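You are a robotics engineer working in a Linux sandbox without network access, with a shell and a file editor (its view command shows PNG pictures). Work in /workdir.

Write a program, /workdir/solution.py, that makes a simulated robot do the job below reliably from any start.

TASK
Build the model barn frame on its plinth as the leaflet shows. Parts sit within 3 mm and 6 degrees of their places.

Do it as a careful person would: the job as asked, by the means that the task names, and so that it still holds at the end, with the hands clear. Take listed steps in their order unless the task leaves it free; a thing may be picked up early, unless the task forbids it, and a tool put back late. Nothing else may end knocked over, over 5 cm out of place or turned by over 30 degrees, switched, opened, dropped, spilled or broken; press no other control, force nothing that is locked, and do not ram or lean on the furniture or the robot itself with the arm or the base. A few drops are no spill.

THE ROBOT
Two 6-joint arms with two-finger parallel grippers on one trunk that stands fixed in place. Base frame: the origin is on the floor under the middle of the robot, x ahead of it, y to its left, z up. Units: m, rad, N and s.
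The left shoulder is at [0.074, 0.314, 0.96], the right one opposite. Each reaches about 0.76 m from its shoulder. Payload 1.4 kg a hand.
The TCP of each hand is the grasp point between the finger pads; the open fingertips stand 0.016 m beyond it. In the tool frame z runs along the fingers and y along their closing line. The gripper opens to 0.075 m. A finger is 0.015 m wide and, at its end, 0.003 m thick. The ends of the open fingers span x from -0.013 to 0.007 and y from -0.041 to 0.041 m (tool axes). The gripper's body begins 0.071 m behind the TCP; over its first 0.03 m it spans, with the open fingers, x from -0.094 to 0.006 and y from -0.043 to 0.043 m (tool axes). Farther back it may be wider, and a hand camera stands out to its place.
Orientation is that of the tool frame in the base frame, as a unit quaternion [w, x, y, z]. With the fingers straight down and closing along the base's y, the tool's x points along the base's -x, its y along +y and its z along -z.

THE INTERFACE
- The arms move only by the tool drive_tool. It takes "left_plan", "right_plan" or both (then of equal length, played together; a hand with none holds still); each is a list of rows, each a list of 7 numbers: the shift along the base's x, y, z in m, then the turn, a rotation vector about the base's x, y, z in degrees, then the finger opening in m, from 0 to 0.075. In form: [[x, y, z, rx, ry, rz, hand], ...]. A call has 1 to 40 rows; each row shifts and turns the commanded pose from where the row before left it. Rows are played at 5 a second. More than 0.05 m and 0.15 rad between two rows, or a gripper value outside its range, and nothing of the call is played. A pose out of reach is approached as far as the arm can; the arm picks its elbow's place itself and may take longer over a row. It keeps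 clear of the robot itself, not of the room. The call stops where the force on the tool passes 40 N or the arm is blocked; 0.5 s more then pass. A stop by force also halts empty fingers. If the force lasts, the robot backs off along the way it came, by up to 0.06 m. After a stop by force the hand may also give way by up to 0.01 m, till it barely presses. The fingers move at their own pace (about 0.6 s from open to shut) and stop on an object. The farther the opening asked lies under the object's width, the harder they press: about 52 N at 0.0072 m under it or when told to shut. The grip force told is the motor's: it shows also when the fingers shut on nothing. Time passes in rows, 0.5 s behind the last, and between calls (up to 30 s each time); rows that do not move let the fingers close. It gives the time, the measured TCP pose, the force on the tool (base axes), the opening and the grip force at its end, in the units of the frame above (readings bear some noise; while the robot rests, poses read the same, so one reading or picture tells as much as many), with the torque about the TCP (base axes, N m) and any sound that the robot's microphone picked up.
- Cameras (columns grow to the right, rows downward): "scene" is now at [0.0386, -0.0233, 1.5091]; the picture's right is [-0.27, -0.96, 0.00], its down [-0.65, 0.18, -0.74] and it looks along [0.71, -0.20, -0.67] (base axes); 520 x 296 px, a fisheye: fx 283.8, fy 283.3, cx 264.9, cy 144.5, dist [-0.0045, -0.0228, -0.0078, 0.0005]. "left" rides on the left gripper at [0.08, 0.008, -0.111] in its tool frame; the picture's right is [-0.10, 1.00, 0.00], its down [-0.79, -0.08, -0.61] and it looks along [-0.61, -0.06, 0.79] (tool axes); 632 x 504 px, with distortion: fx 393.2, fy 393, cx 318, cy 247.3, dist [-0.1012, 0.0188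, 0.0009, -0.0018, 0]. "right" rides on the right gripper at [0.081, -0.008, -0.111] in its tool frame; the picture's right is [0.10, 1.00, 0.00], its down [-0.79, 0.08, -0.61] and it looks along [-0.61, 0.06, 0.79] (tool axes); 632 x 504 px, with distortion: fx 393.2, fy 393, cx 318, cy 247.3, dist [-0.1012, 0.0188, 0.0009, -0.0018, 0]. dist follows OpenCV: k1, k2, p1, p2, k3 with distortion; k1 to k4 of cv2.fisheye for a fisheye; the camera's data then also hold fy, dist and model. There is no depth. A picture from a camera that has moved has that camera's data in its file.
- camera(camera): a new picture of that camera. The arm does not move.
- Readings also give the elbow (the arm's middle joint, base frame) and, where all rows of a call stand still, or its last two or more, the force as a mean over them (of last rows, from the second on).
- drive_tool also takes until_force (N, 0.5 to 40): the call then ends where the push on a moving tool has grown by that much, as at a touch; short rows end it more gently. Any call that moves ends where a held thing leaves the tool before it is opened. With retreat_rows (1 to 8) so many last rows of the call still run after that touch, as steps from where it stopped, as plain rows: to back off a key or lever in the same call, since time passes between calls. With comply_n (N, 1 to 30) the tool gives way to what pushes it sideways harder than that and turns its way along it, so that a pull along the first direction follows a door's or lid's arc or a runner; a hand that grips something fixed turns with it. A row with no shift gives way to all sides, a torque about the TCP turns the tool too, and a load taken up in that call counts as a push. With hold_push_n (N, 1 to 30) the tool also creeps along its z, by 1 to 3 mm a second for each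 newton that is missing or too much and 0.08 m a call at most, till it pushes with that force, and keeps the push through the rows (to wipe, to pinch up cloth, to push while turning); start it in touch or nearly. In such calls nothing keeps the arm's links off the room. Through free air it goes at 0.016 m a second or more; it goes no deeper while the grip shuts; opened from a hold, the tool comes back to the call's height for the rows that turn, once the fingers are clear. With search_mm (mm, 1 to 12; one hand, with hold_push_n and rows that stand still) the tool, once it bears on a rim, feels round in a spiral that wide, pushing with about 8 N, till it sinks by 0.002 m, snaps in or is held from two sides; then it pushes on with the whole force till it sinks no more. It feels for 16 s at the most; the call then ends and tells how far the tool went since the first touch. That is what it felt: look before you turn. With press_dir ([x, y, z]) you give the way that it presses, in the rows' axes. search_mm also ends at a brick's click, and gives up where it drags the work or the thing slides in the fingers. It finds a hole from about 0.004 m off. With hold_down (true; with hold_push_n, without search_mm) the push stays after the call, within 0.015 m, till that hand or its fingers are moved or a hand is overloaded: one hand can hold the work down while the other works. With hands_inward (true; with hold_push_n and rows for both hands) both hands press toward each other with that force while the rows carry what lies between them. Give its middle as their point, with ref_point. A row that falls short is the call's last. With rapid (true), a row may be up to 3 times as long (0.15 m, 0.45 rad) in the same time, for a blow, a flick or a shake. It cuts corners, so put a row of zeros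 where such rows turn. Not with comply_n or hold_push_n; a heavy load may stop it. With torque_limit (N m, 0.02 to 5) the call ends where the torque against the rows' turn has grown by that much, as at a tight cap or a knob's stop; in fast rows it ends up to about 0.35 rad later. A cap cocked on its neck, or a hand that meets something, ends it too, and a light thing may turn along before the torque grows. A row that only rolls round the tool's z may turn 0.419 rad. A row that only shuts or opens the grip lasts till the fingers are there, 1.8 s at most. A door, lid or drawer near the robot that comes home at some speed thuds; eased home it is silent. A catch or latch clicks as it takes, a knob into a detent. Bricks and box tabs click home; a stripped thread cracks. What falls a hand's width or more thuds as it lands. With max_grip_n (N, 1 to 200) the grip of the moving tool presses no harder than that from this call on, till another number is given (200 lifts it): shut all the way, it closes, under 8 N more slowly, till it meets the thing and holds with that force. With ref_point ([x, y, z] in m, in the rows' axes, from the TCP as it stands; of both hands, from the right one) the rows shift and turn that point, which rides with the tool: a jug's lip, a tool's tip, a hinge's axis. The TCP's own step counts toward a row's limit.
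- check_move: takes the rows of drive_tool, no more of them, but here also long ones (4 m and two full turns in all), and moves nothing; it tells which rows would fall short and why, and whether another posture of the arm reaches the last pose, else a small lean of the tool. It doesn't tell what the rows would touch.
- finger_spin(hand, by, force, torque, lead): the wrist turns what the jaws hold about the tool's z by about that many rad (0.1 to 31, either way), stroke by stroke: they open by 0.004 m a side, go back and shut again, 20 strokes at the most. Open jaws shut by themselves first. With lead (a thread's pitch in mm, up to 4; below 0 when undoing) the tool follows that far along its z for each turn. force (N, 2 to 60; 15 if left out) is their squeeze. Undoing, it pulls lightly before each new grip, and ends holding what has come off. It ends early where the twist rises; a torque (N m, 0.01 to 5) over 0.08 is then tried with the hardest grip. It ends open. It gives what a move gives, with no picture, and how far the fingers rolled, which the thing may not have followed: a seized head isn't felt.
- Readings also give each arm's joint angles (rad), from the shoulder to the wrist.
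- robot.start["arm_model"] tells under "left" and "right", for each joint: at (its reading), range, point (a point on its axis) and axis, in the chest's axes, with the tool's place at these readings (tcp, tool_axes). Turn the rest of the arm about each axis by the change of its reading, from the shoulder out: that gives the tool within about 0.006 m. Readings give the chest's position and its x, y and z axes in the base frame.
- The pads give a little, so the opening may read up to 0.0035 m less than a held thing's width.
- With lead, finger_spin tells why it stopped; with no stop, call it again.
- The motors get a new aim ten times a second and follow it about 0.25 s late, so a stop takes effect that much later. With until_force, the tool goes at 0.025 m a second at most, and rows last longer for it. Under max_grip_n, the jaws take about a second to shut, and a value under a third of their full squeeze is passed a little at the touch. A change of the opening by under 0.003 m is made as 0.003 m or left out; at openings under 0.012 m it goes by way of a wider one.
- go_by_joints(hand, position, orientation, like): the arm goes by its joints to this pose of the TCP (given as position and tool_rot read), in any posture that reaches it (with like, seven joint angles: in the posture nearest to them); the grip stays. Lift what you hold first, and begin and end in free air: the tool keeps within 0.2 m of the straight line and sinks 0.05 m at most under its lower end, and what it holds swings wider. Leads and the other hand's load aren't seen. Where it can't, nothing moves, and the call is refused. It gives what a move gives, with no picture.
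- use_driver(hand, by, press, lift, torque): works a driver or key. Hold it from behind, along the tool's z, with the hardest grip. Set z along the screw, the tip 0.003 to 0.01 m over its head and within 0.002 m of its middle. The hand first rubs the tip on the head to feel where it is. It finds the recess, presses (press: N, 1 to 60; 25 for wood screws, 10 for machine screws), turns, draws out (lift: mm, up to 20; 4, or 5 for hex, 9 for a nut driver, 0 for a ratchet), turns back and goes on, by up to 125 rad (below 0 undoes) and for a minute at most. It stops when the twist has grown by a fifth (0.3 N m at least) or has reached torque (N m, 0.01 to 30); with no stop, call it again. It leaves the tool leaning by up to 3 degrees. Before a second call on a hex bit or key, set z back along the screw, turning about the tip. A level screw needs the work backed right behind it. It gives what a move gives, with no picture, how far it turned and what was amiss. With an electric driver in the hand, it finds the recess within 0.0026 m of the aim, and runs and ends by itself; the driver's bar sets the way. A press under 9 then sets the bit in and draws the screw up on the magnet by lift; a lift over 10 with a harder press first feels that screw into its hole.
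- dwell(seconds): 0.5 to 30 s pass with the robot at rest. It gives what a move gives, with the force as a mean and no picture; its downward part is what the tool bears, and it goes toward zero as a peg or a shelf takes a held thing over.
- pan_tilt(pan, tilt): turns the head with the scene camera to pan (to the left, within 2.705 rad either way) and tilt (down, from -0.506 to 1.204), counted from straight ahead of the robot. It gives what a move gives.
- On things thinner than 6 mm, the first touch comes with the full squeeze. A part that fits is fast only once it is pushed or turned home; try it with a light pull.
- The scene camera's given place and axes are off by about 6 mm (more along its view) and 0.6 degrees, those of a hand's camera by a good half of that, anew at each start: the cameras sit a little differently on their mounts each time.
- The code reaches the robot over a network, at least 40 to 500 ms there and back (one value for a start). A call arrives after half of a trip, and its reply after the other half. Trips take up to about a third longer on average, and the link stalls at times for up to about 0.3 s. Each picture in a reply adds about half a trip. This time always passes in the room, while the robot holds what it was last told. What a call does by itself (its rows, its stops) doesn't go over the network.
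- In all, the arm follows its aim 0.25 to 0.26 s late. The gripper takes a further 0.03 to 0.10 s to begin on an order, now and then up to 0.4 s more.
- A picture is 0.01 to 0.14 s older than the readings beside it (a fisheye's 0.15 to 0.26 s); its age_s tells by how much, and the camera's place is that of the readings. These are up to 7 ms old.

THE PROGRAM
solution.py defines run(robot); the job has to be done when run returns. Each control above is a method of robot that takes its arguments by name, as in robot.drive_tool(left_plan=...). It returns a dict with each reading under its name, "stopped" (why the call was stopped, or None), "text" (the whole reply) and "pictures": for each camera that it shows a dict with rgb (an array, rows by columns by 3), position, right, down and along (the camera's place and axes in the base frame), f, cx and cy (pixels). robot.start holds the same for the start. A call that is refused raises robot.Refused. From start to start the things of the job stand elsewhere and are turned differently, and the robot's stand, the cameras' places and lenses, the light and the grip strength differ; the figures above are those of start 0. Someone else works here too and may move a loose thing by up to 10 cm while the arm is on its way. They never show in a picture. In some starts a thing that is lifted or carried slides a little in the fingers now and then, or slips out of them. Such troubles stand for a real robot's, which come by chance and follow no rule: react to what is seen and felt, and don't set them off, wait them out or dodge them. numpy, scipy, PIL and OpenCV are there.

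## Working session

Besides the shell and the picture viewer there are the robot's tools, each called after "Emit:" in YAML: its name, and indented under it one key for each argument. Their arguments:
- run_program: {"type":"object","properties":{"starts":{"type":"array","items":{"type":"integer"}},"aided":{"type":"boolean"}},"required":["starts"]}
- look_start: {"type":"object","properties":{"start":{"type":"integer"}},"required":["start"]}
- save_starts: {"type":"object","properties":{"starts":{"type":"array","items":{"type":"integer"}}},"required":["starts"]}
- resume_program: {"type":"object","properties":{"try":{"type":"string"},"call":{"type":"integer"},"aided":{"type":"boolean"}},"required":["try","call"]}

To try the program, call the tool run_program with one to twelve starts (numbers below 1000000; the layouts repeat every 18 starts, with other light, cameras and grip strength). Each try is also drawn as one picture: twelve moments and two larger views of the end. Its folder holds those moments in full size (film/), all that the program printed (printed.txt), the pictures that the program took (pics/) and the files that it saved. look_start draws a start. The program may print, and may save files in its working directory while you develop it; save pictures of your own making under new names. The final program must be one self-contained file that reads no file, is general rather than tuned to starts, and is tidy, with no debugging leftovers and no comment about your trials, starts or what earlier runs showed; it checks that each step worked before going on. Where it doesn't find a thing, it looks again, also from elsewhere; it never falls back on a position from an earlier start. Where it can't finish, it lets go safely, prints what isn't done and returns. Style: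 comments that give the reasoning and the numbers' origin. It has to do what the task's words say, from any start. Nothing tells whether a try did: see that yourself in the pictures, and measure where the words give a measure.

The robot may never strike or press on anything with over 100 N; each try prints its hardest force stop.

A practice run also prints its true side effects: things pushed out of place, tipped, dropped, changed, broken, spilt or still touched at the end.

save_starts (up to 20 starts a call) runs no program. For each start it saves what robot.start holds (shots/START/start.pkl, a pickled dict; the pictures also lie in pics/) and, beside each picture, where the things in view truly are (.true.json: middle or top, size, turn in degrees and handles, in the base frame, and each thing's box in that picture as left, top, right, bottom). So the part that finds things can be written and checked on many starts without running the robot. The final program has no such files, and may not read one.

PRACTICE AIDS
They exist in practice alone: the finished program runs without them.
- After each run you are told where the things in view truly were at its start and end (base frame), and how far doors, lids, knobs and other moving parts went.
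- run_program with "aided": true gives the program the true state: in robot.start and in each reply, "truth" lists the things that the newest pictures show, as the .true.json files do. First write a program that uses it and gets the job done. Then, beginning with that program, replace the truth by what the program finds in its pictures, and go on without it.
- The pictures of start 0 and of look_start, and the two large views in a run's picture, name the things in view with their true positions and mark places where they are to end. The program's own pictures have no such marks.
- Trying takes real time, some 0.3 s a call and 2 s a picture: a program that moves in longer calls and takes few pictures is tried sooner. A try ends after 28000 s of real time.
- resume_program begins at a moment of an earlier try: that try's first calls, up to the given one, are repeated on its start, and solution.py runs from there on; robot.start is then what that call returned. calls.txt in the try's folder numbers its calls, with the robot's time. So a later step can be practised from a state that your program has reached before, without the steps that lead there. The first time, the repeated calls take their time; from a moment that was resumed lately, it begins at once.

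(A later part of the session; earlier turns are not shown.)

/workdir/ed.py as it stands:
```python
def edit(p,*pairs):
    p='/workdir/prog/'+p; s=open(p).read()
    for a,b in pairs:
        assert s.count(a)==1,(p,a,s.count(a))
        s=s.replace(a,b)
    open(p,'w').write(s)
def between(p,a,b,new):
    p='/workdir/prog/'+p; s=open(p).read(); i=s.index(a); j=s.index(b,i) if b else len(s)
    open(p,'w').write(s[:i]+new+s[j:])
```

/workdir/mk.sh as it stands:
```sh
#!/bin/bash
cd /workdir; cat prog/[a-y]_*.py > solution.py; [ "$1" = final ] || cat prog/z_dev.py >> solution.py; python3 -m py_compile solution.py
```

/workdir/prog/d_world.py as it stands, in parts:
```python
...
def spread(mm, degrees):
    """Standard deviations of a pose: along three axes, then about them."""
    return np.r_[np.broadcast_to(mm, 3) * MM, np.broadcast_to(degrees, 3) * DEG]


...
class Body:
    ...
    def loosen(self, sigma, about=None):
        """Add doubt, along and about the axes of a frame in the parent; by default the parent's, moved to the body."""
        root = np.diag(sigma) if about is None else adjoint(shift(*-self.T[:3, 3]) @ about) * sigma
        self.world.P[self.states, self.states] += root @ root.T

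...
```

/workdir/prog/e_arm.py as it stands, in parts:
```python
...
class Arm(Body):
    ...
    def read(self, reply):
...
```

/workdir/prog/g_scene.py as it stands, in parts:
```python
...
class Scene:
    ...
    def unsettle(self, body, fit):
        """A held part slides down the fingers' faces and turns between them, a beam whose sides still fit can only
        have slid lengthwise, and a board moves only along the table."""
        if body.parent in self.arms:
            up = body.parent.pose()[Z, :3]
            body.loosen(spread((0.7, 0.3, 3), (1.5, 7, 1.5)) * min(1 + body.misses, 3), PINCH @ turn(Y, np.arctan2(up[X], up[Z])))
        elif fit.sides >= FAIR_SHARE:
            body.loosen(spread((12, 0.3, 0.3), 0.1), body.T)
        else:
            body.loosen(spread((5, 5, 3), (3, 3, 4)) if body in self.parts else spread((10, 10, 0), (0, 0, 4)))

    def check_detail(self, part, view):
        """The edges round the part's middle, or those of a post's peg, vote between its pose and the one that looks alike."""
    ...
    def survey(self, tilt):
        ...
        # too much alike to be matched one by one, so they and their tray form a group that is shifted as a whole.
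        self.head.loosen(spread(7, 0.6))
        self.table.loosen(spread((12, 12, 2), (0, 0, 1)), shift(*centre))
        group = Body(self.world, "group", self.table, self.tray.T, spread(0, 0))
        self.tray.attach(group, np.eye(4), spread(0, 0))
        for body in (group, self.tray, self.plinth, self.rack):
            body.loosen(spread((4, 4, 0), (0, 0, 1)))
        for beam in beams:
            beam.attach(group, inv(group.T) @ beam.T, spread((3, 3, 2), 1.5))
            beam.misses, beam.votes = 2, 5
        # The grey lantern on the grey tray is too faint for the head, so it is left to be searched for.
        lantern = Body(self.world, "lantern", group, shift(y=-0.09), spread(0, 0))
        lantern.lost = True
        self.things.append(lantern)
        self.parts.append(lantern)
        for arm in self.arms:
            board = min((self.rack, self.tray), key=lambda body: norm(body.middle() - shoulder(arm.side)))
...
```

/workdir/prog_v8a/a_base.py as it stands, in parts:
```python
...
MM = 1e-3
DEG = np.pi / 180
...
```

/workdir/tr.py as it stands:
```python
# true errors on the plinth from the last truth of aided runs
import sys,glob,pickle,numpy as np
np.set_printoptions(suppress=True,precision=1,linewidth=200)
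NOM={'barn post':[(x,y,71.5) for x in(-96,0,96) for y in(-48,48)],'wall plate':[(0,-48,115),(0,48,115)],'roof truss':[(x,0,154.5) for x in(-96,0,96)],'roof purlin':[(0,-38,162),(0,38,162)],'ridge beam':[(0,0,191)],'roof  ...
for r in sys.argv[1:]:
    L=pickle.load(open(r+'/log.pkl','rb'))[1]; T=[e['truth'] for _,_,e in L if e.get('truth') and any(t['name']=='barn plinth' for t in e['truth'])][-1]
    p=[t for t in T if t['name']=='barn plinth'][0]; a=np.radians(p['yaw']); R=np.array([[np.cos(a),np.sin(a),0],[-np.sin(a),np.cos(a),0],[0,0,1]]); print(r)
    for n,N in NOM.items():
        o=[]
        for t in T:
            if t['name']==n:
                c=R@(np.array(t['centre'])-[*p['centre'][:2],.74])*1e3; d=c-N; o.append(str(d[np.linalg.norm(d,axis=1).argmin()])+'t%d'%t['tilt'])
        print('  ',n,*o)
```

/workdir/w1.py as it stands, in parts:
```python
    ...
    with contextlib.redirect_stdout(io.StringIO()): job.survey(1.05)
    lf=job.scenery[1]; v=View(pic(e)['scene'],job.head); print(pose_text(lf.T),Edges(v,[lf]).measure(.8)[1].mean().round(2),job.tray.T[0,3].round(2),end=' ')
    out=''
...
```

```bash
cd /workdir; cat > /tmp/e.py <<'EOF'
exec(open('ed.py').read())
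edit('g_scene.py',
('''        else:
            body.loosen(spread((5, 5, 3), (3, 3, 4)) if body in self.parts else spread((10, 10, 0), (0, 0, 4)))
''','''        elif body in self.parts:
            # It may have tilted by as much as lifts its far end by 3 mm.
            tilt = 3 * MM / body.shape.radius / DEG
            body.loosen(spread((5, 5, 3), (tilt, tilt, 4)))
        else:
            body.loosen(spread((10, 10, 0), (0, 0, 4)))
'''),
("spread((3, 3, 2), 1.5))","spread((3, 3, 1.5), (1.5, 0.7, 1.5)))"))
EOF
python /tmp/e.py; ./mk.sh; sed -i 's/job.tray.T\[0,3\].round(2)/"tray yaw %.0f"%(heading(job.tray.pose())\/DEG)/' w1.py
(python w1.py 0 'runs/02[1-7]_*' > tmp/o0 &  python w1.py 1 'runs/02[1-7]_*' > tmp/o1; wait); cat tmp/o0 tmp/o1 | sed 's/.*\] //' | sort -k5
```

```text
0.7 tray yaw 0 021_start100  plin 9 purl 7 purl 11 ridg 66 plat 6 plat 5 lant 46 up 1.0 5s
0.88 tray yaw 0 021_start101  plin 3 purl 0 purl 1 ridg 4 plat 2 plat 1 lant 155 up 1.0 5s
0.91 tray yaw -3 021_start102  plin 38 purl 4 purl 4 ridg 7 plat 9 plat 10 lant 68 up 1.0 5s
0.82 tray yaw -0 021_start103  plin 7 purl 9 purl 9 ridg 11 plat 10 plat 10 lant 188 up 1.0 5s
0.93 tray yaw -1 021_start104  plin 16 purl 29 purl 21 ridg 29 plat 13 plat 26 lant 65 up 1.0 5s
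0.81 tray yaw 6 021_start105  plin 11 purl 13 purl 12 ridg 13 plat 11 plat 10 lant 104 up 1.0 5s
0.85 tray yaw -2 021_start106  plin 7 purl 4 purl 6 ridg 10 plat 24 plat 19 lant 59 up 1.0 5s
0.71 tray yaw -6 021_start107  plin 7 purl 11 purl 9 ridg 14 plat 8 plat 8 lant 62 up 1.0 5s
0.74 tray yaw -3 021_start108  plin 14 purl 9 purl 9 ridg 9 plat 9 plat 10 lant 125 up 1.0 5s
0.64 tray yaw 3 021_start109  plin 11 purl 6 purl 12 ridg 6 plat 11 plat 12 lant 51 up 1.0 5s
0.93 tray yaw -0 023_start104  plin 16 purl 27 purl 18 ridg 29 plat 4 plat 20 lant 66 up 1.0 5s
0.89 tray yaw -4 023_start200  plin 14 purl 3 purl 8 ridg 2 plat 10 plat 8 lant 83 up 1.0 5s
0.95 tray yaw 6 023_start202  plin 5 purl 6 purl 6 ridg 5 plat 6 plat 5 lant 38 up 1.0 5s
0.72 tray yaw 0 023_start208  plin 3 purl 6 purl 6 ridg 14 plat 6 plat 11 lant 42 up 1.0 5s
0.82 tray yaw 90 023_start212  plin 8 purl 46 purl 23 ridg 17 plat 31 plat 79 lant 119 up 1.0 5s
0.81 tray yaw -96 023_start215  plin 0 purl 11 purl 12 ridg 7 plat 17 plat 40 lant 120 up 1.0 5s
0.94 tray yaw -3 023_start216  plin 12 purl 50 purl 25 ridg 55 plat 76 plat 82 lant 148 up 1.0 5s
0.76 tray yaw -4 023_start218  plin 16 purl 12 purl 12 ridg 11 plat 14 plat 13 lant 77 up 1.0 5s
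0.72 tray yaw -1 024_start208  plin 4 purl 6 purl 7 ridg 20 plat 6 plat 5 lant 46 up 1.0 5s
0.77 tray yaw -4 024_start218  plin 17 purl 13 purl 12 ridg 13 plat 13 plat 5 lant 78 up 1.0 5s
0.84 tray yaw -0 024_start301  plin 13 purl 17 purl 55 ridg 16 plat 19 plat 8 lant 191 up 1.0 5s
0.82 tray yaw 1 024_start302  plin 2 purl 2 purl 0 ridg 0 plat 9 plat 23 lant 54 up 1.0 5s
0.94 tray yaw 6 025_start303  plin 5 purl 7 purl 42 ridg 21 plat 2 plat 2 lant 110 up 1.0 5s
0.8 tray yaw -0 025_start304  plin 12 purl 21 purl 14 ridg 17 plat 13 plat 13 lant 51 up 1.0 5s
0.88 tray yaw -6 025_start305  plin 14 purl 12 purl 12 ridg 17 plat 13 plat 14 lant 49 up 1.0 5s
0.94 tray yaw -4 025_start306  plin 11 purl 15 purl 13 ridg 15 plat 10 plat 15 lant 113 up 1.0 5s
0.63 tray yaw 4 025_start307  plin 13 purl 11 purl 12 ridg 14 plat 13 plat 11 lant 52 up 1.0 5s
0.95 tray yaw 0 026_start401  plin 4 purl 4 purl 5 ridg 4 plat 2 plat 3 lant 143 up 1.0 5s
0.72 tray yaw -18 026_start402  plin 14 purl 8 purl 44 ridg 22 plat 52 plat 65 lant 52 up 1.0 5s
0.92 tray yaw 1 026_start403  plin 13 purl 12 purl 12 ridg 15 plat 13 plat 12 lant 116 up 1.0 5s
0.57 tray yaw 4 026_start404  plin 9 purl 15 purl 16 ridg 18 plat 14 plat 12 lant 88 up 1.0 5s
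0.75 tray yaw 2 026_start405  plin 13 purl 15 purl 13 ridg 15 plat 14 plat 12 lant 34 up 1.0 5s
0.95 tray yaw 0 026_start406  plin 4 purl 3 purl 8 ridg 105 plat 8 plat 0 lant 42 up 1.0 5s
0.74 tray yaw -1 027_start407  plin 11 purl 19 purl 11 ridg 12 plat 13 plat 14 lant 165 up 1.0 5s
0.68 tray yaw -4 027_start408  plin 8 purl 9 purl 3 ridg 4 plat 1 plat 6 lant 71 up 1.0 5s
0.76 tray yaw 1 027_start409  plin 11 purl 8 purl 34 ridg 21 plat 16 plat 13 lant 195 up 1.0 5s
0.65 tray yaw -0 027_start410  plin 4 purl 9 purl 6 ridg 9 plat 21 plat 12 lant 44 up 1.0 5s
```

Emit:
run_program:
  starts: [411,412,413,414,415,416,417,418,419,420]
  aided: true

```text
start 411: the program ran to its end; ended at 1034 s after 429 calls; force stops 0; side effects: none; picture: runs/028_start411/film.png
truly, at the start (base frame, m): barn plinth middle [0.508, 0.06, 0.755], turned 172.0 degrees; barn post middle [0.39, 0.365, 0.805], turned -94.0 degrees; barn post middle [0.386, 0.31, 0.805], turned -94.0 degrees; barn post middle [0.381, 0.255, 0.805], turned -94.0 degrees; barn post middle [0.438, 0.362, 0.805], turned -94.0 degrees; barn post middle [0.434, 0.307, 0.805], turned -94.0 degrees; barn post middle [0.429, 0.252, 0.805], turned -94.0 degrees; wall plate middle [0.478, -0.115, 0.762], turned 5.0 degrees; wall plate middle [0.482, -0.159, 0.762], turned 5.0 degrees; roof truss middle [0.497, 0.302, 0.782], turned -94.0 degrees; roof truss middle [0.552, 0.298, 0.782], turned -94.0 degrees; roof truss middle [0.607, 0.294, 0.782], turned -94.0 degrees; roof purlin middle [0.477, -0.19, 0.765], turned -177.0 degrees; roof purlin middle [0.49, -0.24, 0.765], turned 5.0 degrees; ridge beam middle [0.494, -0.281, 0.768], turned 5.0 degrees; roof lantern middle [0.419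, -0.388, 0.754], turned 14.0 degrees
truly, at the end (base frame, m): barn plinth middle [0.393, 0.049, 0.755], turned 90.0 degrees; barn post middle [0.344, -0.046, 0.811], turned 180.0 degrees; barn post middle [0.44, -0.047, 0.811], turned -90.0 degrees; barn post middle [0.441, 0.049, 0.811], turned -91.0 degrees; barn post middle [0.346, 0.146, 0.811], turned -91.0 degrees; barn post middle [0.345, 0.05, 0.811], turned -90.0 degrees; barn post middle [0.442, 0.145, 0.811], turned -91.0 degrees; wall plate middle [0.345, 0.049, 0.855], turned 90.0 degrees; wall plate middle [0.441, 0.049, 0.855], turned 90.0 degrees; roof truss middle [0.393, -0.046, 0.894], turned 180.0 degrees; roof truss middle [0.393, 0.05, 0.894], turned 179.0 degrees; roof truss middle [0.394, 0.146, 0.894], turned 180.0 degrees; roof purlin middle [0.431, 0.049, 0.902], turned -91.0 degrees; roof purlin middle [0.356, 0.049, 0.902], turned 90.0 degrees; ridge beam middle [0.393, 0.05, 0.931], turned 89.0 degrees; roof lantern middle [0.393, 0.049, 0.957], turned 89.0 degrees
The frame is built.
calls 429 pics 157 legs 16 cpu 79

start 412: the program ran to its end; ended at 1098 s after 489 calls; force stops 0; side effects: none; picture: runs/028_start412/film.png
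truly, at the start (base frame, m): barn plinth middle [0.494, 0.166, 0.755], turned -98.0 degrees; barn post middle [0.328, 0.465, 0.805], turned -90.0 degrees; barn post middle [0.328, 0.41, 0.805], turned -90.0 degrees; barn post middle [0.328, 0.355, 0.805], turned -90.0 degrees; barn post middle [0.376, 0.465, 0.805], turned -90.0 degrees; barn post middle [0.376, 0.41, 0.805], turned -90.0 degrees; barn post middle [0.376, 0.355, 0.805], turned -90.0 degrees; wall plate middle [0.422, -0.011, 0.762], turned -2.0 degrees; wall plate middle [0.421, -0.055, 0.762], turned -2.0 degrees; roof truss middle [0.44, 0.41, 0.782], turned -90.0 degrees; roof truss middle [0.495, 0.41, 0.782], turned -90.0 degrees; roof truss middle [0.55, 0.41, 0.782], turned -90.0 degrees; roof purlin middle [0.419, -0.097, 0.765], turned -2.0 degrees; roof purlin middle [0.418, -0.137, 0.765], turned -2.0 degrees; ridge beam middle [0.436, -0.262, 0.751], turned 178.0 degrees; roof lantern middle [0.477, -0.223, 0.772], turned 144.0 degrees
truly, at the end (base frame, m): barn plinth middle [0.354, 0.162, 0.755], turned -98.0 degrees; barn post middle [0.414, 0.251, 0.811], turned 82.0 degrees; barn post middle [0.401, 0.156, 0.811], turned 82.0 degrees; barn post middle [0.388, 0.061, 0.811], turned 82.0 degrees; barn post middle [0.319, 0.264, 0.811], turned 82.0 degrees; barn post middle [0.306, 0.169, 0.811], turned 82.0 degrees; barn post middle [0.293, 0.074, 0.811], turned 82.0 degrees; wall plate middle [0.402, 0.155, 0.855], turned -98.0 degrees; wall plate middle [0.306, 0.169, 0.855], turned -98.0 degrees; roof truss middle [0.34, 0.068, 0.894], turned 172.0 degrees; roof truss middle [0.354, 0.163, 0.894], turned 172.0 degrees; roof truss middle [0.367, 0.258, 0.894], turned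 172.0 degrees; roof purlin middle [0.391, 0.157, 0.902], turned -98.0 degrees; roof purlin middle [0.316, 0.167, 0.902], turned 82.0 degrees; ridge beam middle [0.354, 0.162, 0.931], turned -98.0 degrees; roof lantern middle [0.354, 0.162, 0.957], turned -98.0 degrees
The frame is built.
calls 489 pics 178 legs 16 cpu 88

start 413: the program ran to its end; ended at 982 s after 441 calls; force stops 0; side effects: none; picture: runs/028_start413/film.png
truly, at the start (base frame, m): barn plinth middle [0.453, 0.13, 0.755], turned 27.0 degrees; barn post middle [0.33, 0.421, 0.805], turned -88.0 degrees; barn post middle [0.332, 0.366, 0.805], turned -88.0 degrees; barn post middle [0.334, 0.311, 0.805], turned -88.0 degrees; barn post middle [0.378, 0.423, 0.805], turned -88.0 degrees; barn post middle [0.38, 0.368, 0.805], turned -88.0 degrees; barn post middle [0.382, 0.313, 0.805], turned -88.0 degrees; wall plate middle [0.464, -0.062, 0.762], turned -6.0 degrees; wall plate middle [0.459, -0.106, 0.762], turned -6.0 degrees; roof truss middle [0.444, 0.37, 0.782], turned -88.0 degrees; roof truss middle [0.499, 0.373, 0.782], turned -88.0 degrees; roof truss middle [0.554, 0.375, 0.782], turned -88.0 degrees; roof purlin middle [0.454, -0.148, 0.765], turned -6.0 degrees; roof purlin middle [0.45, -0.188, 0.765], turned -6.0 degrees; ridge beam middle [0.502, -0.24, 0.764], turned 170.0 degrees; roof lantern middle [0.383, -0.283, 0.772], turned -101.0 degrees
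truly, at the end (base frame, m): barn plinth middle [0.339, 0.114, 0.755], turned 84.0 degrees; barn post middle [0.281, 0.024, 0.811], turned 174.0 degrees; barn post middle [0.387, 0.108, 0.811], turned 84.0 degrees; barn post middle [0.376, 0.013, 0.811], turned 174.0 degrees; barn post middle [0.302, 0.215, 0.811], turned 84.0 degrees; barn post middle [0.291, 0.119, 0.811], turned 84.0 degrees; barn post middle [0.398, 0.204, 0.811], turned -96.0 degrees; wall plate middle [0.291, 0.119, 0.855], turned 84.0 degrees; wall plate middle [0.387, 0.108, 0.855], turned 84.0 degrees; roof truss middle [0.329, 0.018, 0.894], turned 173.0 degrees; roof truss middle [0.339, 0.114, 0.894], turned 174.0 degrees; roof truss middle [0.35, 0.21, 0.894], turned 174.0 degrees; roof purlin middle [0.302, 0.118, 0.902], turned 84.0 degrees; roof purlin middle [0.377, 0.109, 0.902], turned 84.0 degrees; ridge beam middle [0.339, 0.114, 0.931], turned -96.0 degrees; roof lantern middle [0.339, 0.114, 0.957], turned -96.0 degrees
!verified 375 lantern [ 384.1 -280.3  748.3] yaw -101 up [0. 0. 1.] (0.5s)
The frame is built.
calls 441 pics 161 legs 16 cpu 84

start 414: the program ran to its end; ended at 1053 s after 464 calls; force stops 0; side effects: none; picture: runs/028_start414/film.png
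truly, at the start (base frame, m): barn plinth middle [0.561, 0.108, 0.755], turned -97.0 degrees; barn post middle [0.432, 0.42, 0.805], turned -90.0 degrees; barn post middle [0.432, 0.365, 0.805], turned -90.0 degrees; barn post middle [0.432, 0.31, 0.805], turned -90.0 degrees; barn post middle [0.48, 0.42, 0.805], turned -90.0 degrees; barn post middle [0.48, 0.365, 0.805], turned -90.0 degrees; barn post middle [0.48, 0.31, 0.805], turned -90.0 degrees; wall plate middle [0.547, -0.069, 0.762], turned -4.0 degrees; wall plate middle [0.544, -0.112, 0.762], turned -4.0 degrees; roof truss middle [0.544, 0.365, 0.782], turned -90.0 degrees; roof truss middle [0.599, 0.365, 0.782], turned -90.0 degrees; roof truss middle [0.654, 0.364, 0.782], turned -90.0 degrees; roof purlin middle [0.542, -0.154, 0.765], turned -4.0 degrees; roof purlin middle [0.539, -0.194, 0.765], turned -4.0 degrees; ridge beam middle [0.537, -0.235, 0.768], turned -4.0 degrees; roof lantern middle [0.405, -0.279, 0.772], turned 14.0 degrees
truly, at the end (base frame, m): barn plinth middle [0.436, 0.108, 0.755], turned -89.0 degrees; barn post middle [0.389, 0.012, 0.811], turned -89.0 degrees; barn post middle [0.484, 0.109, 0.811], turned 91.0 degrees; barn post middle [0.485, 0.013, 0.811], turned -89.0 degrees; barn post middle [0.386, 0.204, 0.811], turned -89.0 degrees; barn post middle [0.388, 0.108, 0.811], turned -89.0 degrees; barn post middle [0.482, 0.205, 0.811], turned 91.0 degrees; wall plate middle [0.388, 0.107, 0.855], turned 91.0 degrees; wall plate middle [0.484, 0.109, 0.855], turned 91.0 degrees; roof truss middle [0.438, 0.013, 0.894], turned -179.0 degrees; roof truss middle [0.436, 0.109, 0.894], turned -179.0 degrees; roof truss middle [0.434, 0.205, 0.894], turned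 -179.0 degrees; roof purlin middle [0.398, 0.108, 0.902], turned 91.0 degrees; roof purlin middle [0.474, 0.109, 0.902], turned 91.0 degrees; ridge beam middle [0.436, 0.109, 0.931], turned 91.0 degrees; roof lantern middle [0.436, 0.109, 0.957], turned 92.0 degrees
The frame is built.
calls 464 pics 165 legs 16 cpu 85

start 415: the program ran to its end; ended at 1141 s after 412 calls; force stops 0; side effects: none; picture: runs/028_start415/film.png
truly, at the start (base frame, m): barn plinth middle [0.419, 0.022, 0.755], turned -99.0 degrees; barn post middle [0.278, 0.315, 0.805], turned -90.0 degrees; barn post middle [0.278, 0.26, 0.805], turned -90.0 degrees; barn post middle [0.278, 0.205, 0.805], turned -90.0 degrees; barn post middle [0.326, 0.315, 0.805], turned -90.0 degrees; barn post middle [0.326, 0.26, 0.805], turned -90.0 degrees; barn post middle [0.326, 0.205, 0.805], turned -90.0 degrees; wall plate middle [0.401, -0.168, 0.762], turned 3.0 degrees; wall plate middle [0.404, -0.212, 0.762], turned 3.0 degrees; roof truss middle [0.39, 0.26, 0.782], turned -90.0 degrees; roof truss middle [0.445, 0.26, 0.782], turned -90.0 degrees; roof truss middle [0.5, 0.26, 0.782], turned -90.0 degrees; roof purlin middle [0.406, -0.254, 0.765], turned 3.0 degrees; roof purlin middle [0.408, -0.294, 0.765], turned 3.0 degrees; ridge beam middle [0.41, -0.335, 0.768], turned 3.0 degrees; roof lantern middle [0.383, -0.393, 0.772], turned -163.0 degrees
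truly, at the end (base frame, m): barn plinth middle [0.321, 0.005, 0.755], turned -99.0 degrees; barn post middle [0.369, -0.003, 0.811], turned 81.0 degrees; barn post middle [0.353, -0.098, 0.811], turned -9.0 degrees; barn post middle [0.258, -0.083, 0.811], turned -9.0 degrees; barn post middle [0.384, 0.092, 0.811], turned 81.0 degrees; barn post middle [0.274, 0.012, 0.811], turned -99.0 degrees; barn post middle [0.289, 0.107, 0.811], turned -99.0 degrees; wall plate middle [0.274, 0.012, 0.855], turned 81.0 degrees; wall plate middle [0.369, -0.003, 0.855], turned 81.0 degrees; roof truss middle [0.306, -0.09, 0.894], turned 170.0 degrees; roof truss middle [0.321, 0.005, 0.894], turned 171.0 degrees; roof truss middle [0.337, 0.1, 0.894], turned 171.0 degrees; roof purlin middle [0.284, 0.011, 0.902], turned 81.0 degrees; roof purlin middle [0.359, -0.001, 0.902], turned 81.0 degrees; ridge beam middle [0.321, 0.004, 0.931], turned 81.0 degrees; roof lantern middle [0.321, 0.003, 0.957], turned 81.0 degrees
The frame is built.
calls 412 pics 154 legs 16 cpu 84

start 416: the program ran to its end; ended at 1177 s after 474 calls; force stops 0; side effects: none; picture: runs/028_start416/film.png
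truly, at the start (base frame, m): barn plinth middle [0.613, 0.113, 0.755], turned -84.0 degrees; barn post middle [0.445, 0.422, 0.805], turned -91.0 degrees; barn post middle [0.444, 0.367, 0.805], turned -91.0 degrees; barn post middle [0.443, 0.312, 0.805], turned -91.0 degrees; barn post middle [0.493, 0.421, 0.805], turned -91.0 degrees; barn post middle [0.492, 0.366, 0.805], turned -91.0 degrees; barn post middle [0.491, 0.311, 0.805], turned -91.0 degrees; wall plate middle [0.53, -0.066, 0.762], turned -3.0 degrees; wall plate middle [0.527, -0.11, 0.762], turned -3.0 degrees; roof truss middle [0.556, 0.364, 0.782], turned -91.0 degrees; roof truss middle [0.611, 0.363, 0.782], turned -91.0 degrees; roof truss middle [0.666, 0.362, 0.782], turned -91.0 degrees; roof purlin middle [0.496, -0.137, 0.765], turned -3.0 degrees; roof purlin middle [0.522, -0.192, 0.765], turned -3.0 degrees; ridge beam middle [0.52, -0.232, 0.768], turned -3.0 degrees; roof lantern middle [0.552, -0.341, 0.754], turned -5.0 degrees
truly, at the end (base frame, m): barn plinth middle [0.445, 0.113, 0.755], turned -91.0 degrees; barn post middle [0.495, 0.208, 0.811], turned 89.0 degrees; barn post middle [0.492, 0.016, 0.811], turned -91.0 degrees; barn post middle [0.398, 0.209, 0.811], turned -91.0 degrees; barn post middle [0.397, 0.113, 0.811], turned -91.0 degrees; barn post middle [0.396, 0.017, 0.811], turned -91.0 degrees; wall plate middle [0.493, 0.111, 0.855], turned -91.0 degrees; wall plate middle [0.397, 0.113, 0.855], turned 89.0 degrees; roof truss middle [0.444, 0.016, 0.894], turned 179.0 degrees; roof truss middle [0.446, 0.113, 0.894], turned 179.0 degrees; roof truss middle [0.447, 0.208, 0.894], turned 179.0 degrees; roof purlin middle [0.484, 0.112, 0.902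], turned -91.0 degrees; roof purlin middle [0.408, 0.113, 0.902], turned 89.0 degrees; ridge beam middle [0.446, 0.112, 0.931], turned 89.0 degrees; roof lantern middle [0.446, 0.113, 0.957], turned 89.0 degrees; post and truss board middle [0.556, 0.364, 0.752], turned -91.0 degrees
The frame is built.
calls 474 pics 171 legs 17 cpu 88

start 417: the program ran to its end; ended at 1044 s after 450 calls; force stops 0; side effects: none; picture: runs/028_start417/film.png
truly, at the start (base frame, m): barn plinth middle [0.559, 0.012, 0.755], turned -76.0 degrees; barn post middle [0.437, 0.327, 0.805], turned -93.0 degrees; barn post middle [0.434, 0.272, 0.805], turned -93.0 degrees; barn post middle [0.431, 0.217, 0.805], turned -93.0 degrees; barn post middle [0.485, 0.325, 0.805], turned -93.0 degrees; barn post middle [0.482, 0.27, 0.805], turned -93.0 degrees; barn post middle [0.479, 0.215, 0.805], turned -93.0 degrees; wall plate middle [0.54, -0.164, 0.762], turned 0.0 degrees; wall plate middle [0.54, -0.208, 0.762], turned 0.0 degrees; roof truss middle [0.546, 0.266, 0.782], turned -93.0 degrees; roof truss middle [0.601, 0.263, 0.782], turned -93.0 degrees; roof truss middle [0.656, 0.26, 0.782], turned -93.0 degrees; roof purlin middle [0.54, -0.25, 0.765], turned 0.0 degrees; roof purlin middle [0.54, -0.29, 0.765], turned 0.0 degrees; ridge beam middle [0.54, -0.331, 0.768], turned 0.0 degrees; roof lantern middle [0.569, -0.403, 0.772], turned -96.0 degrees
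truly, at the end (base frame, m): barn plinth middle [0.457, -0.005, 0.755], turned -91.0 degrees; barn post middle [0.505, -0.006, 0.811], turned -91.0 degrees; barn post middle [0.503, -0.102, 0.811], turned -91.0 degrees; barn post middle [0.407, -0.1, 0.811], turned 179.0 degrees; barn post middle [0.409, -0.004, 0.811], turned -91.0 degrees; barn post middle [0.506, 0.09, 0.811], turned -91.0 degrees; barn post middle [0.41, 0.092, 0.811], turned -91.0 degrees; wall plate middle [0.409, -0.005, 0.855], turned 89.0 degrees; wall plate middle [0.505, -0.006, 0.855], turned 89.0 degrees; roof truss middle [0.456, -0.101, 0.894], turned 179.0 degrees; roof truss middle [0.457, -0.005, 0.894], turned 179.0 degrees; roof truss middle [0.459, 0.092, 0.894], turned 179.0 degrees; roof purlin middle [0.419, -0.004, 0.902], turned 89.0 degrees; roof purlin middle [0.495, -0.007, 0.902], turned 89.0 degrees; ridge beam middle [0.457, -0.006, 0.931], turned 89.0 degrees; roof lantern middle [0.457, -0.006, 0.957], turned -91.0 degrees
The frame is built.
calls 450 pics 167 legs 16 cpu 84

start 418: the program ran to its end; ended at 1258 s after 511 calls; force stops 0; side effects: none; picture: runs/028_start418/film.png
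truly, at the start (base frame, m): barn plinth middle [0.481, 0.158, 0.755], turned -86.0 degrees; barn post middle [0.335, 0.469, 0.805], turned -90.0 degrees; barn post middle [0.335, 0.414, 0.805], turned -90.0 degrees; barn post middle [0.335, 0.359, 0.805], turned -90.0 degrees; barn post middle [0.383, 0.469, 0.805], turned -90.0 degrees; barn post middle [0.383, 0.414, 0.805], turned -90.0 degrees; barn post middle [0.383, 0.359, 0.805], turned -90.0 degrees; wall plate middle [0.446, -0.015, 0.762], turned 5.0 degrees; wall plate middle [0.45, -0.059, 0.762], turned 5.0 degrees; roof truss middle [0.447, 0.414, 0.782], turned -90.0 degrees; roof truss middle [0.502, 0.414, 0.782], turned -90.0 degrees; roof truss middle [0.557, 0.414, 0.782], turned -90.0 degrees; roof purlin middle [0.454, -0.101, 0.765], turned 5.0 degrees; roof purlin middle [0.457, -0.14, 0.765], turned 5.0 degrees; ridge beam middle [0.461, -0.181, 0.768], turned 5.0 degrees; roof lantern middle [0.432, -0.223, 0.772], turned -100.0 degrees
truly, at the end (base frame, m): barn plinth middle [0.337, 0.148, 0.755], turned -93.0 degrees; barn post middle [0.39, 0.242, 0.811], turned 87.0 degrees; barn post middle [0.385, 0.146, 0.811], turned 87.0 degrees; barn post middle [0.381, 0.05, 0.811], turned 87.0 degrees; barn post middle [0.294, 0.247, 0.811], turned 87.0 degrees; barn post middle [0.289, 0.151, 0.811], turned 87.0 degrees; barn post middle [0.284, 0.055, 0.811], turned 177.0 degrees; wall plate middle [0.29, 0.151, 0.855], turned 87.0 degrees; wall plate middle [0.385, 0.145, 0.855], turned -93.0 degrees; roof truss middle [0.333, 0.053, 0.894], turned 177.0 degrees; roof truss middle [0.337, 0.149, 0.894], turned 177.0 degrees; roof truss middle [0.342, 0.245, 0.894], turned 177.0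 degrees; roof purlin middle [0.299, 0.15, 0.902], turned 87.0 degrees; roof purlin middle [0.375, 0.147, 0.902], turned 87.0 degrees; ridge beam middle [0.337, 0.147, 0.931], turned 87.0 degrees; roof lantern middle [0.337, 0.147, 0.957], turned -93.0 degrees
!verified 175 plate [446.3 -12.1 753.9] yaw -175 up [-0. -0.  1.] (1.0s)
!at 234 the plate is not where it was
!verified 237 plate [446.1 -11.9 754.1] yaw -175 up [-0. -0.  1.] (0.7s)
!at 240 the plate is not where it was
!verified 243 plate [445.8 -12.2 754.2] yaw -175 up [-0. -0.  1.] (0.8s)
!at 246 the plate is not where it was
!verified 249 plate [445.7 -12.2 754.2] yaw -175 up [-0. -0.  1.] (0.7s)
!verified 287 tray [ 453.  -122.5  740. ] yaw 5 up [-0.  0.  1.] (5.0s)
The frame is built.
calls 511 pics 190 legs 19 cpu 120

start 419: the program ran to its end; ended at 1018 s after 448 calls; force stops 0; side effects: none; picture: runs/028_start419/film.png
truly, at the start (base frame, m): barn plinth middle [0.508, 0.025, 0.755], turned 147.0 degrees; barn post middle [0.378, 0.315, 0.805], turned -90.0 degrees; barn post middle [0.378, 0.26, 0.805], turned -90.0 degrees; barn post middle [0.378, 0.205, 0.805], turned -90.0 degrees; barn post middle [0.426, 0.315, 0.805], turned -90.0 degrees; barn post middle [0.426, 0.26, 0.805], turned -90.0 degrees; barn post middle [0.426, 0.205, 0.805], turned -90.0 degrees; wall plate middle [0.49, -0.164, 0.762], turned 0.0 degrees; wall plate middle [0.49, -0.208, 0.762], turned 0.0 degrees; roof truss middle [0.49, 0.26, 0.782], turned -90.0 degrees; roof truss middle [0.545, 0.26, 0.782], turned -90.0 degrees; roof truss middle [0.6, 0.26, 0.782], turned -90.0 degrees; roof purlin middle [0.49, -0.25, 0.765], turned 0.0 degrees; roof purlin middle [0.49,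 -0.29, 0.765], turned 0.0 degrees; ridge beam middle [0.49, -0.331, 0.768], turned 0.0 degrees; roof lantern middle [0.372, -0.436, 0.754], turned 149.0 degrees
truly, at the end (base frame, m): barn plinth middle [0.399, 0.005, 0.755], turned 88.0 degrees; barn post middle [0.444, -0.092, 0.811], turned 178.0 degrees; barn post middle [0.447, 0.004, 0.811], turned -92.0 degrees; barn post middle [0.348, -0.089, 0.811], turned 178.0 degrees; barn post middle [0.45, 0.1, 0.811], turned -92.0 degrees; barn post middle [0.351, 0.007, 0.811], turned -92.0 degrees; barn post middle [0.354, 0.103, 0.811], turned -92.0 degrees; wall plate middle [0.351, 0.006, 0.855], turned 88.0 degrees; wall plate middle [0.447, 0.003, 0.855], turned 88.0 degrees; roof truss middle [0.396, -0.091, 0.894], turned 178.0 degrees; roof truss middle [0.399, 0.005, 0.894], turned 178.0 degrees; roof truss middle [0.402, 0.102, 0.894], turned 178.0 degrees; roof purlin middle [0.361, 0.006, 0.902], turned 88.0 degrees; roof purlin middle [0.437, 0.003, 0.902], turned 88.0 degrees; ridge beam middle [0.399, 0.005, 0.931], turned 88.0 degrees; roof lantern middle [0.399, 0.004, 0.957], turned -92.0 degrees
!verified 57 tray [ 493.2 -274.3  738.7] yaw 0 up [0. 0. 1.] (0.5s)
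The frame is built.
calls 448 pics 163 legs 16 cpu 83

start 420: the program ran to its end; ended at 1174 s after 512 calls; force stops 0; side effects: none; picture: runs/028_start420/film.png
truly, at the start (base frame, m): barn plinth middle [0.573, -0.042, 0.755], turned -92.0 degrees; barn post middle [0.428, 0.265, 0.805], turned -90.0 degrees; barn post middle [0.428, 0.21, 0.805], turned -90.0 degrees; barn post middle [0.428, 0.155, 0.805], turned -90.0 degrees; barn post middle [0.476, 0.265, 0.805], turned -90.0 degrees; barn post middle [0.476, 0.21, 0.805], turned -90.0 degrees; barn post middle [0.476, 0.155, 0.805], turned -90.0 degrees; wall plate middle [0.54, -0.214, 0.762], turned 0.0 degrees; wall plate middle [0.54, -0.258, 0.762], turned 0.0 degrees; roof truss middle [0.54, 0.21, 0.782], turned -90.0 degrees; roof truss middle [0.595, 0.21, 0.782], turned -90.0 degrees; roof truss middle [0.65, 0.21, 0.782], turned -90.0 degrees; roof purlin middle [0.54, -0.3, 0.765], turned 0.0 degrees; roof purlin middle [0.54, -0.34, 0.765], turned 0.0 degrees; ridge beam middle [0.54, -0.381, 0.768], turned 0.0 degrees; roof lantern middle [0.509, -0.49, 0.754], turned 163.0 degrees
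truly, at the end (base frame, m): barn plinth middle [0.452, -0.048, 0.755], turned -86.0 degrees; barn post middle [0.411, -0.147, 0.811], turned -176.0 degrees; barn post middle [0.5, -0.044, 0.811], turned -86.0 degrees; barn post middle [0.404, -0.051, 0.811], turned -176.0 degrees; barn post middle [0.397, 0.045, 0.811], turned 4.0 degrees; wall plate middle [0.404, -0.051, 0.855], turned 94.0 degrees; wall plate middle [0.5, -0.044, 0.855], turned 94.0 degrees; roof truss middle [0.459, -0.144, 0.894], turned -176.0 degrees; roof truss middle [0.452, -0.047, 0.894], turned -176.0 degrees; roof truss middle [0.446, 0.048, 0.894], turned -176.0 degrees; roof purlin middle [0.49, -0.046, 0.902], turned 94.0 degrees; roof purlin middle [0.414, -0.049, 0.902], turned 94.0 degrees; ridge beam middle [0.453, -0.048, 0.931], turned 94.0 degrees; roof lantern middle [0.453, -0.048, 0.957], turned -86.0 degrees; beam board middle [0.54, -0.325, 0.748], turned -90.0 degrees; post and truss board middle [0.54, 0.21, 0.752], turned -90.0 degrees
The frame is built.
calls 512 pics 188 legs 17 cpu 90
```

```bash
cd /workdir; python tr.py runs/028_*; head -22 runs/028_start418/log.txt | cut -c1-180; grep -n -A22 '^ *22[0-9] ' runs/028_start418/log.txt | cut -c1-200 | head -50
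```

```text
runs/028_start411
   barn post [ 1.   1.  -0.5]t0 [ 0.   1.  -0.5]t0 [ 0.   0.  -0.5]t0 [ 1.  -1.  -0.5]t0 [ 1.   0.  -0.5]t0 [-0.  -1.  -0.5]t0
   wall plate [-0.  0. -0.]t0 [ 0.  0. -0.]t0
   roof truss [ 1.  -0.  -0.5]t0 [ 1.   0.  -0.5]t0 [ 1.  -1.  -0.5]t0
   roof purlin [0. 0. 0.]t0 [-0. -1.  0.]t0
   ridge beam [1. 0. 0.]t0
   roof lantern [ 0.   0.  -0.5]t0
runs/028_start412
   barn post [-0.5 -1.  -0.5]t0 [-0.6 -0.6 -0.5]t0 [-0.7 -0.3 -0.5]t0 [-0.1 -0.9 -0.5]t0 [-0.3 -0.5 -0.5]t0 [-0.4 -0.2 -0.5]t0
   wall plate [ 0.3  0.5 -0. ]t0 [-0.3 -0.5 -0. ]t0
   roof truss [-1.  -0.8 -0.5]t0 [-1.  -0.1 -0.5]t0 [-0.9 -0.5 -0.5]t0
   roof purlin [-0.2 -0.7  0. ]t0 [ 0.3 -0.3  0. ]t0
   ridge beam [0. 0. 0.]t0
   roof lantern [ 0.   0.  -0.5]t0
runs/028_start413
   barn post [ 0.4  0.3 -0.5]t0 [-0.9 -0.4 -0.5]t0 [-0.6  0.6 -0.5]t0 [ 0.6 -0.6 -0.5]t0 [-0.   0.3 -0.5]t0 [-0.3 -1.3 -0.5]t0
   wall plate [-0.   0.3 -0. ]t0 [-0.9 -0.4 -0. ]t0
   roof truss [-0.5 -0.1 -0.5]t0 [ 0.   0.  -0.5]t0 [ 0.6 -0.9 -0.5]t0
   roof purlin [ 0.1 -0.8  0. ]t0 [-1.  -0.3  0. ]t0
   ridge beam [0. 0. 0.]t0
   roof lantern [ 0.   0.  -0.5]t0
runs/028_start414
   barn post [-0.8 -0.7 -0.5]t0 [-0.2  0.  -0.5]t0 [-0.2 -0.7 -0.5]t0 [-0.9 -0.3 -0.5]t0 [-0.8  0.  -0.5]t0 [-0.2 -0.3 -0.5]t0
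   wall plate [ 0.2 -0.  -0. ]t0 [-0.2  0.  -0. ]t0
   roof truss [-1.   0.3 -0.5]t0 [-1.   0.  -0.5]t0 [-1.  -0.3 -0.5]t0
   roof purlin [-0.7  0.   0. ]t0 [-0.3  0.   0. ]t0
   ridge beam [-1.  0.  0.]t0
   roof lantern [-1.   0.  -0.5]t0
runs/028_start415
   barn post [ 0.4  0.7 -0.5]t0 [ 0.7 -0.3 -0.5]t0 [ 0.8 -0.5 -0.5]t0 [ 0.2  0.6 -0.5]t0 [ 0.4  0.5 -0.5]t0 [ 0.3  0.4 -0.5]t0
   wall plate [ 0.4  0.5 -0. ]t0 [ 0.4  0.7 -0. ]t0
   roof truss [ 0.2  0.  -0.5]t0 [ 0.   0.  -0.5]t0 [-0.3  0.9 -0.5]t0
   roof purlin [-0.1  0.5  0. ]t0 [-0.   0.5  0. ]t0
   ridge beam [1.  0.2 0. ]t0
   roof lantern [ 2.   0.3 -0.5]t0
runs/028_start416
   barn post [ 0.1  0.3 -0.5]t0 [ 0.2  0.  -0.5]t0 [ 0.2  0.7 -0.5]t0 [ 0.8 -0.7 -0.5]t0 [ 0.8  0.  -0.5]t0 [ 0.8  0.7 -0.5]t0
   wall plate [ 1.2  0.  -0. ]t0 [ 0.8  0.  -0. ]t0
   roof truss [ 1.   0.7 -0.5]t0 [-0.   1.  -0.5]t0 [ 1.   0.3 -0.5]t0
   roof purlin [0.3 1.  0. ]t0 [0.6 1.  0. ]t0
   ridge beam [1. 1. 0.]t0
   roof lantern [-0.   1.  -0.5]t0
runs/028_start417
   barn post [ 0.2  0.  -0.5]t0 [ 0.2 -0.3 -0.5]t0 [-0.1 -0.3 -0.5]t0 [-0.2 -0.  -0.5]t0 [ 0.2 -0.7 -0.5]t0 [-0.2 -0.7 -0.5]t0
   wall plate [ 0.8  0.  -0. ]t0 [ 0.2  0.  -0. ]t0
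   roof truss [ 0.   0.7 -0.5]t0 [ 0.   0.  -0.5]t0 [-1.   0.3 -0.5]t0
   roof purlin [-0.3 -0.   0. ]t0 [1.3 0.  0. ]t0
   ridge beam [1. 0. 0.]t0
   roof lantern [ 1.   0.  -0.5]t0
runs/028_start418
   barn post [-0.6  0.  -0.5]t0 [-0.5  0.  -0.5]t0 [-0.4  1.1 -0.5]t0 [-0.6 -0.1 -0.5]t0 [-0.5 -0.1 -0.5]t0 [-0.4 -0.1 -0.5]t0
   wall plate [-0.5  0.9 -0. ]t0 [ 0.5  0.1 -0. ]t0
   roof truss [-0.9  1.  -0.5]t0 [-1.  -0.1 -0.5]t0 [-1.1 -0.1 -0.5]t0
   roof purlin [-0.  -0.1  0. ]t0 [-1.  0.  0.]t0
   ridge beam [1.  0.1 0. ]t0
   roof lantern [ 1.   0.1 -0.5]t0
runs/028_start419
   barn post [ 0.6 -0.4 -0.5]t0 [ 0.7 -0.  -0.5]t0 [ 0.3 -0.3 -0.5]t0 [ 0.7  0.3 -0.5]t0 [ 0.3  0.  -0.5]t0 [ 0.4  0.4 -0.5]t0
   wall plate [-0.7  0.  -0. ]t0 [-0.3 -0.  -0. ]t0
   roof truss [-0.  -0.4 -0.5]t0 [ 0.   0.  -0.5]t0 [ 1.   0.4 -0.5]t0
   roof purlin [-0.3  0.   0. ]t0 [-0.7 -0.   0. ]t0
   ridge beam [0. 0. 0.]t0
   roof lantern [-1.  -0.  -0.5]t0
runs/028_start420
   barn post [-0.4  0.4 -0.5]t0 [-0.1  0.2 -0.5]t0 [-0.6  0.2 -0.5]t0 [-0.9 -0.1 -0.5]t0 [-0.4 -0.1 -0.5]t0 [-0.6 -0.4 -0.5]t0
   wall plate [-0.4 -0.1 -0. ]t0 [-0.6  0.2 -0. ]t0
   roof truss [ 0.3  0.3 -0.5]t0 [-1.   0.1 -0.5]t0 [-0.2  0.7 -0.5]t0
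   roof purlin [0.7 0.  0. ]t0 [-1.7  0.   0. ]t0
   ridge beam [0.1 1.  0. ]t0
   roof lantern [ 0.1  1.  -0.5]t0
adopt leaflet True [643.4 218.9 740. ] yaw 0 up [ 0. -0.  1.] (0.8s)
adopt leaflet True [643.7 219.1 740. ] yaw 0 up [ 0. -0.  1.] (0.0s)
guess tray [ 465.5 -116.9  740. ] yaw 97 up [-0. -0.  1.] (0.5s)
guess plinth [490.4 168.3 740. ] yaw 93 up [-0. -0.  1.] (0.5s)
guess rack [456.2 429.6 740. ] yaw 1 up [ 0. -0.  1.] (0.5s)
guess purlin [ 472.1 -135.3  748. ] yaw -174 up [-0.  0.  1.] (0.5s)
guess purlin [467.1 -94.5 748. ] yaw -175 up [-0.  0.  1.] (0.5s)
guess ridge [ 468.9 -174.7  757. ] yaw -175 up [-0.  0.  1.] (0.5s)
guess plate [455.5 -51.4 757. ] yaw -176 up [-0.  0.  1.] (0.5s)
guess plate [459.4  -8.1 748.1] yaw -175 up [-0.  0.  1.] (0.5s)
  6 l  inspe d[-2.6  2.3  1.7] low 
  9 r  inspe d[ 0.6 -3.2 -5.2] vpu8 vpu28 vri13 low tray:471/0.31
 12 l  inspe d[ 0.4  4.1 -0.4] vpu8 vpu36 vri13 low purl:147/0.33 ridg:113/0.41
 16 r  inspe d[-0.1  0.5  2.7] vpu17 vpu39 vri13 low plat:263/0.21
guess lantern [ 448.  -228.5  753.4] yaw -165 up [-0.4  0.3  0.8] (0.9s)
adopt lantern False [ 448.  -228.5  753.4] yaw -165 up [-0.4  0.3  0.8] (0.3s)
 18 r  inspe d[-0.1  3.5  0.5] vpu19 vpu39 low plin:230/0.24 purl:292/0.36 purl:209/0.26 plat:174/0.30
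guess lantern [ 434.7 -216.5  748.6] yaw -11 up [0. 0. 1.] (1.2s)
adopt lantern True [ 433.5 -215.6  747.1] yaw 81 up [ 0. -0.  1.] (0.4s)
 20 r  inspe d[-2.6  0.1  1.3] vpu19 vpu39 vla7 low tray:843/0.41 plin:500/0.43 rack:212/0.42 post:68/0.26 post:51/0.38 post:41/0.39 trus:131/0.26 purl:206/0.26 purl:214/0.29 plat:
verified lantern [ 433.9 -215.6  746.9] yaw 81 up [ 0. -0.  1.] (8.0s)
 22 r  inspe d[-1.3  0.1 -0.7] vpu39 vla7 low purl:219/0.32 plat:328/0.18
104:222 l  put   d[-0.3 -0.1  0. ] err[-1.4  1.1 21.7][-0.1  0.3  0.2] slip[ 0.  -0.  -0.1][ 0. -0.  0.] post:145/0.79 low 
105:225 l  put   d[ 0.2 -0.5  0.2] err[ 0.9 -0.9 22.3][-0.  -0.1 -0.1] slip[ 0.  -0.  -0.1][ 0. -0. -0.] post:143/0.76 low 
106:227 lP put   d[ 0.4 -0.   0.6] err[0.  0.4 0.8][ 0.2 -0.1 -0.1] roof[0. 0. 0.] slip[ 0.4 -0.2 -0.1][ 0.2  0.2 -0. ] post:125/0.78 low 
107-230 l  put   d[ 0.1 -0.3  0.3] SET[0.1 0.2 0.2][ 0.1 -0.1  0. ] post:105/0.70 low 
108-LEG plate left cost 11.4 pitch 20 open 16/16 to [383.1 151.  850.1] yaw -93 up [-0. -0.  1.]  (0.1s)
109-233 l  reach d[-1.3 -0.3 -0.8] err[-3.1  0.3 46.2][ 0.6  0.4 -0.3] plate:164/0.11 low plat:164/0.11
110-234 l  reach d[ 0.   0.1 -0.1] err[-3.   0.4 46.2][ 0.6  0.5 -0.3] plate:163/0.11 low plat:163/0.11
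111-!at 234 Setback: the plate is not where it was
112-237 l  inspe d[ 1.3  0.9 -2. ] vla18 low tray:704/0.37 post:69/0.34 lant:73/0.39
113-!verified 237 plate [446.1 -11.9 754.1] yaw -175 up [-0. -0.  1.] (0.7s)
114-LEG plate left cost 11.8 pitch 10 open 16/16 to [383.1 151.  850.1] yaw -93 up [-0. -0.  1.]  (0.2s)
115-239 l  reach d[-0.6 -0.7  0.5] err[-3.6 -0.9 55. ][ 0.7  0.4 -0.3] plate:223/0.12 low tray:330/0.43 plat:223/0.12
116-240 l  reach d[-0.3 -0.3 -0. ] err[-3.5 -0.9 55. ][ 0.7  0.4 -0.3] plate:222/0.12 low tray:328/0.41 plat:222/0.12
117-!at 240 Setback: the plate is not where it was
118-243 l  inspe d[ 0.9  0.1 -2.2] vla18 low tray:704/0.38 post:71/0.34 lant:65/0.33
119-!verified 243 plate [445.8 -12.2 754.2] yaw -175 up [-0. -0.  1.] (0.8s)
120-LEG plate left cost 12.8 pitch 30 open 16/16 to [383.1 150.7 850.1] yaw -93 up [-0. -0.  1.]  (0.5s)
121-245 l  reach d[-2.2 -0.5 -0.7] err[-2.7 -1.4 53.3][ 0.   0.5 -0.2] plate:188/0.09 low plat:188/0.09
122-246 l  reach d[-0. -0.  0.] err[-2.7 -1.4 53.3][ 0.   0.5 -0.2] plate:187/0.10 low plat:187/0.10
123-!at 246 Setback: the plate is not where it was
124-249 l  inspe d[ 0.  -0.3 -0.8] vla18 low tray:705/0.39 post:68/0.37 lant:77/0.40
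125-!verified 249 plate [445.7 -12.2 754.2] yaw -175 up [-0. -0.  1.] (0.7s)
126-LEG plate left cost 12.2 pitch 20 open 16/16 to [383.1 150.7 850.1] yaw -93 up [-0. -0.  1.]  (0.5s)
127-251 l  reach d[-0.8 -0.9  0. ] err[ 0.7  1.1 52.6][ 0.  -0.1  0. ] plate:199/0.81 vla18 low tray:401/0.40 plat:151/0.37
128-254 l  reach d[-1.8 -1.6  0.1] err[-1.5 -3.2 15.4][-0.  -0.1 -0.3] plate:222/0.64 low tray:369/0.36 plin:100/0.41 plat:183/0.21
```

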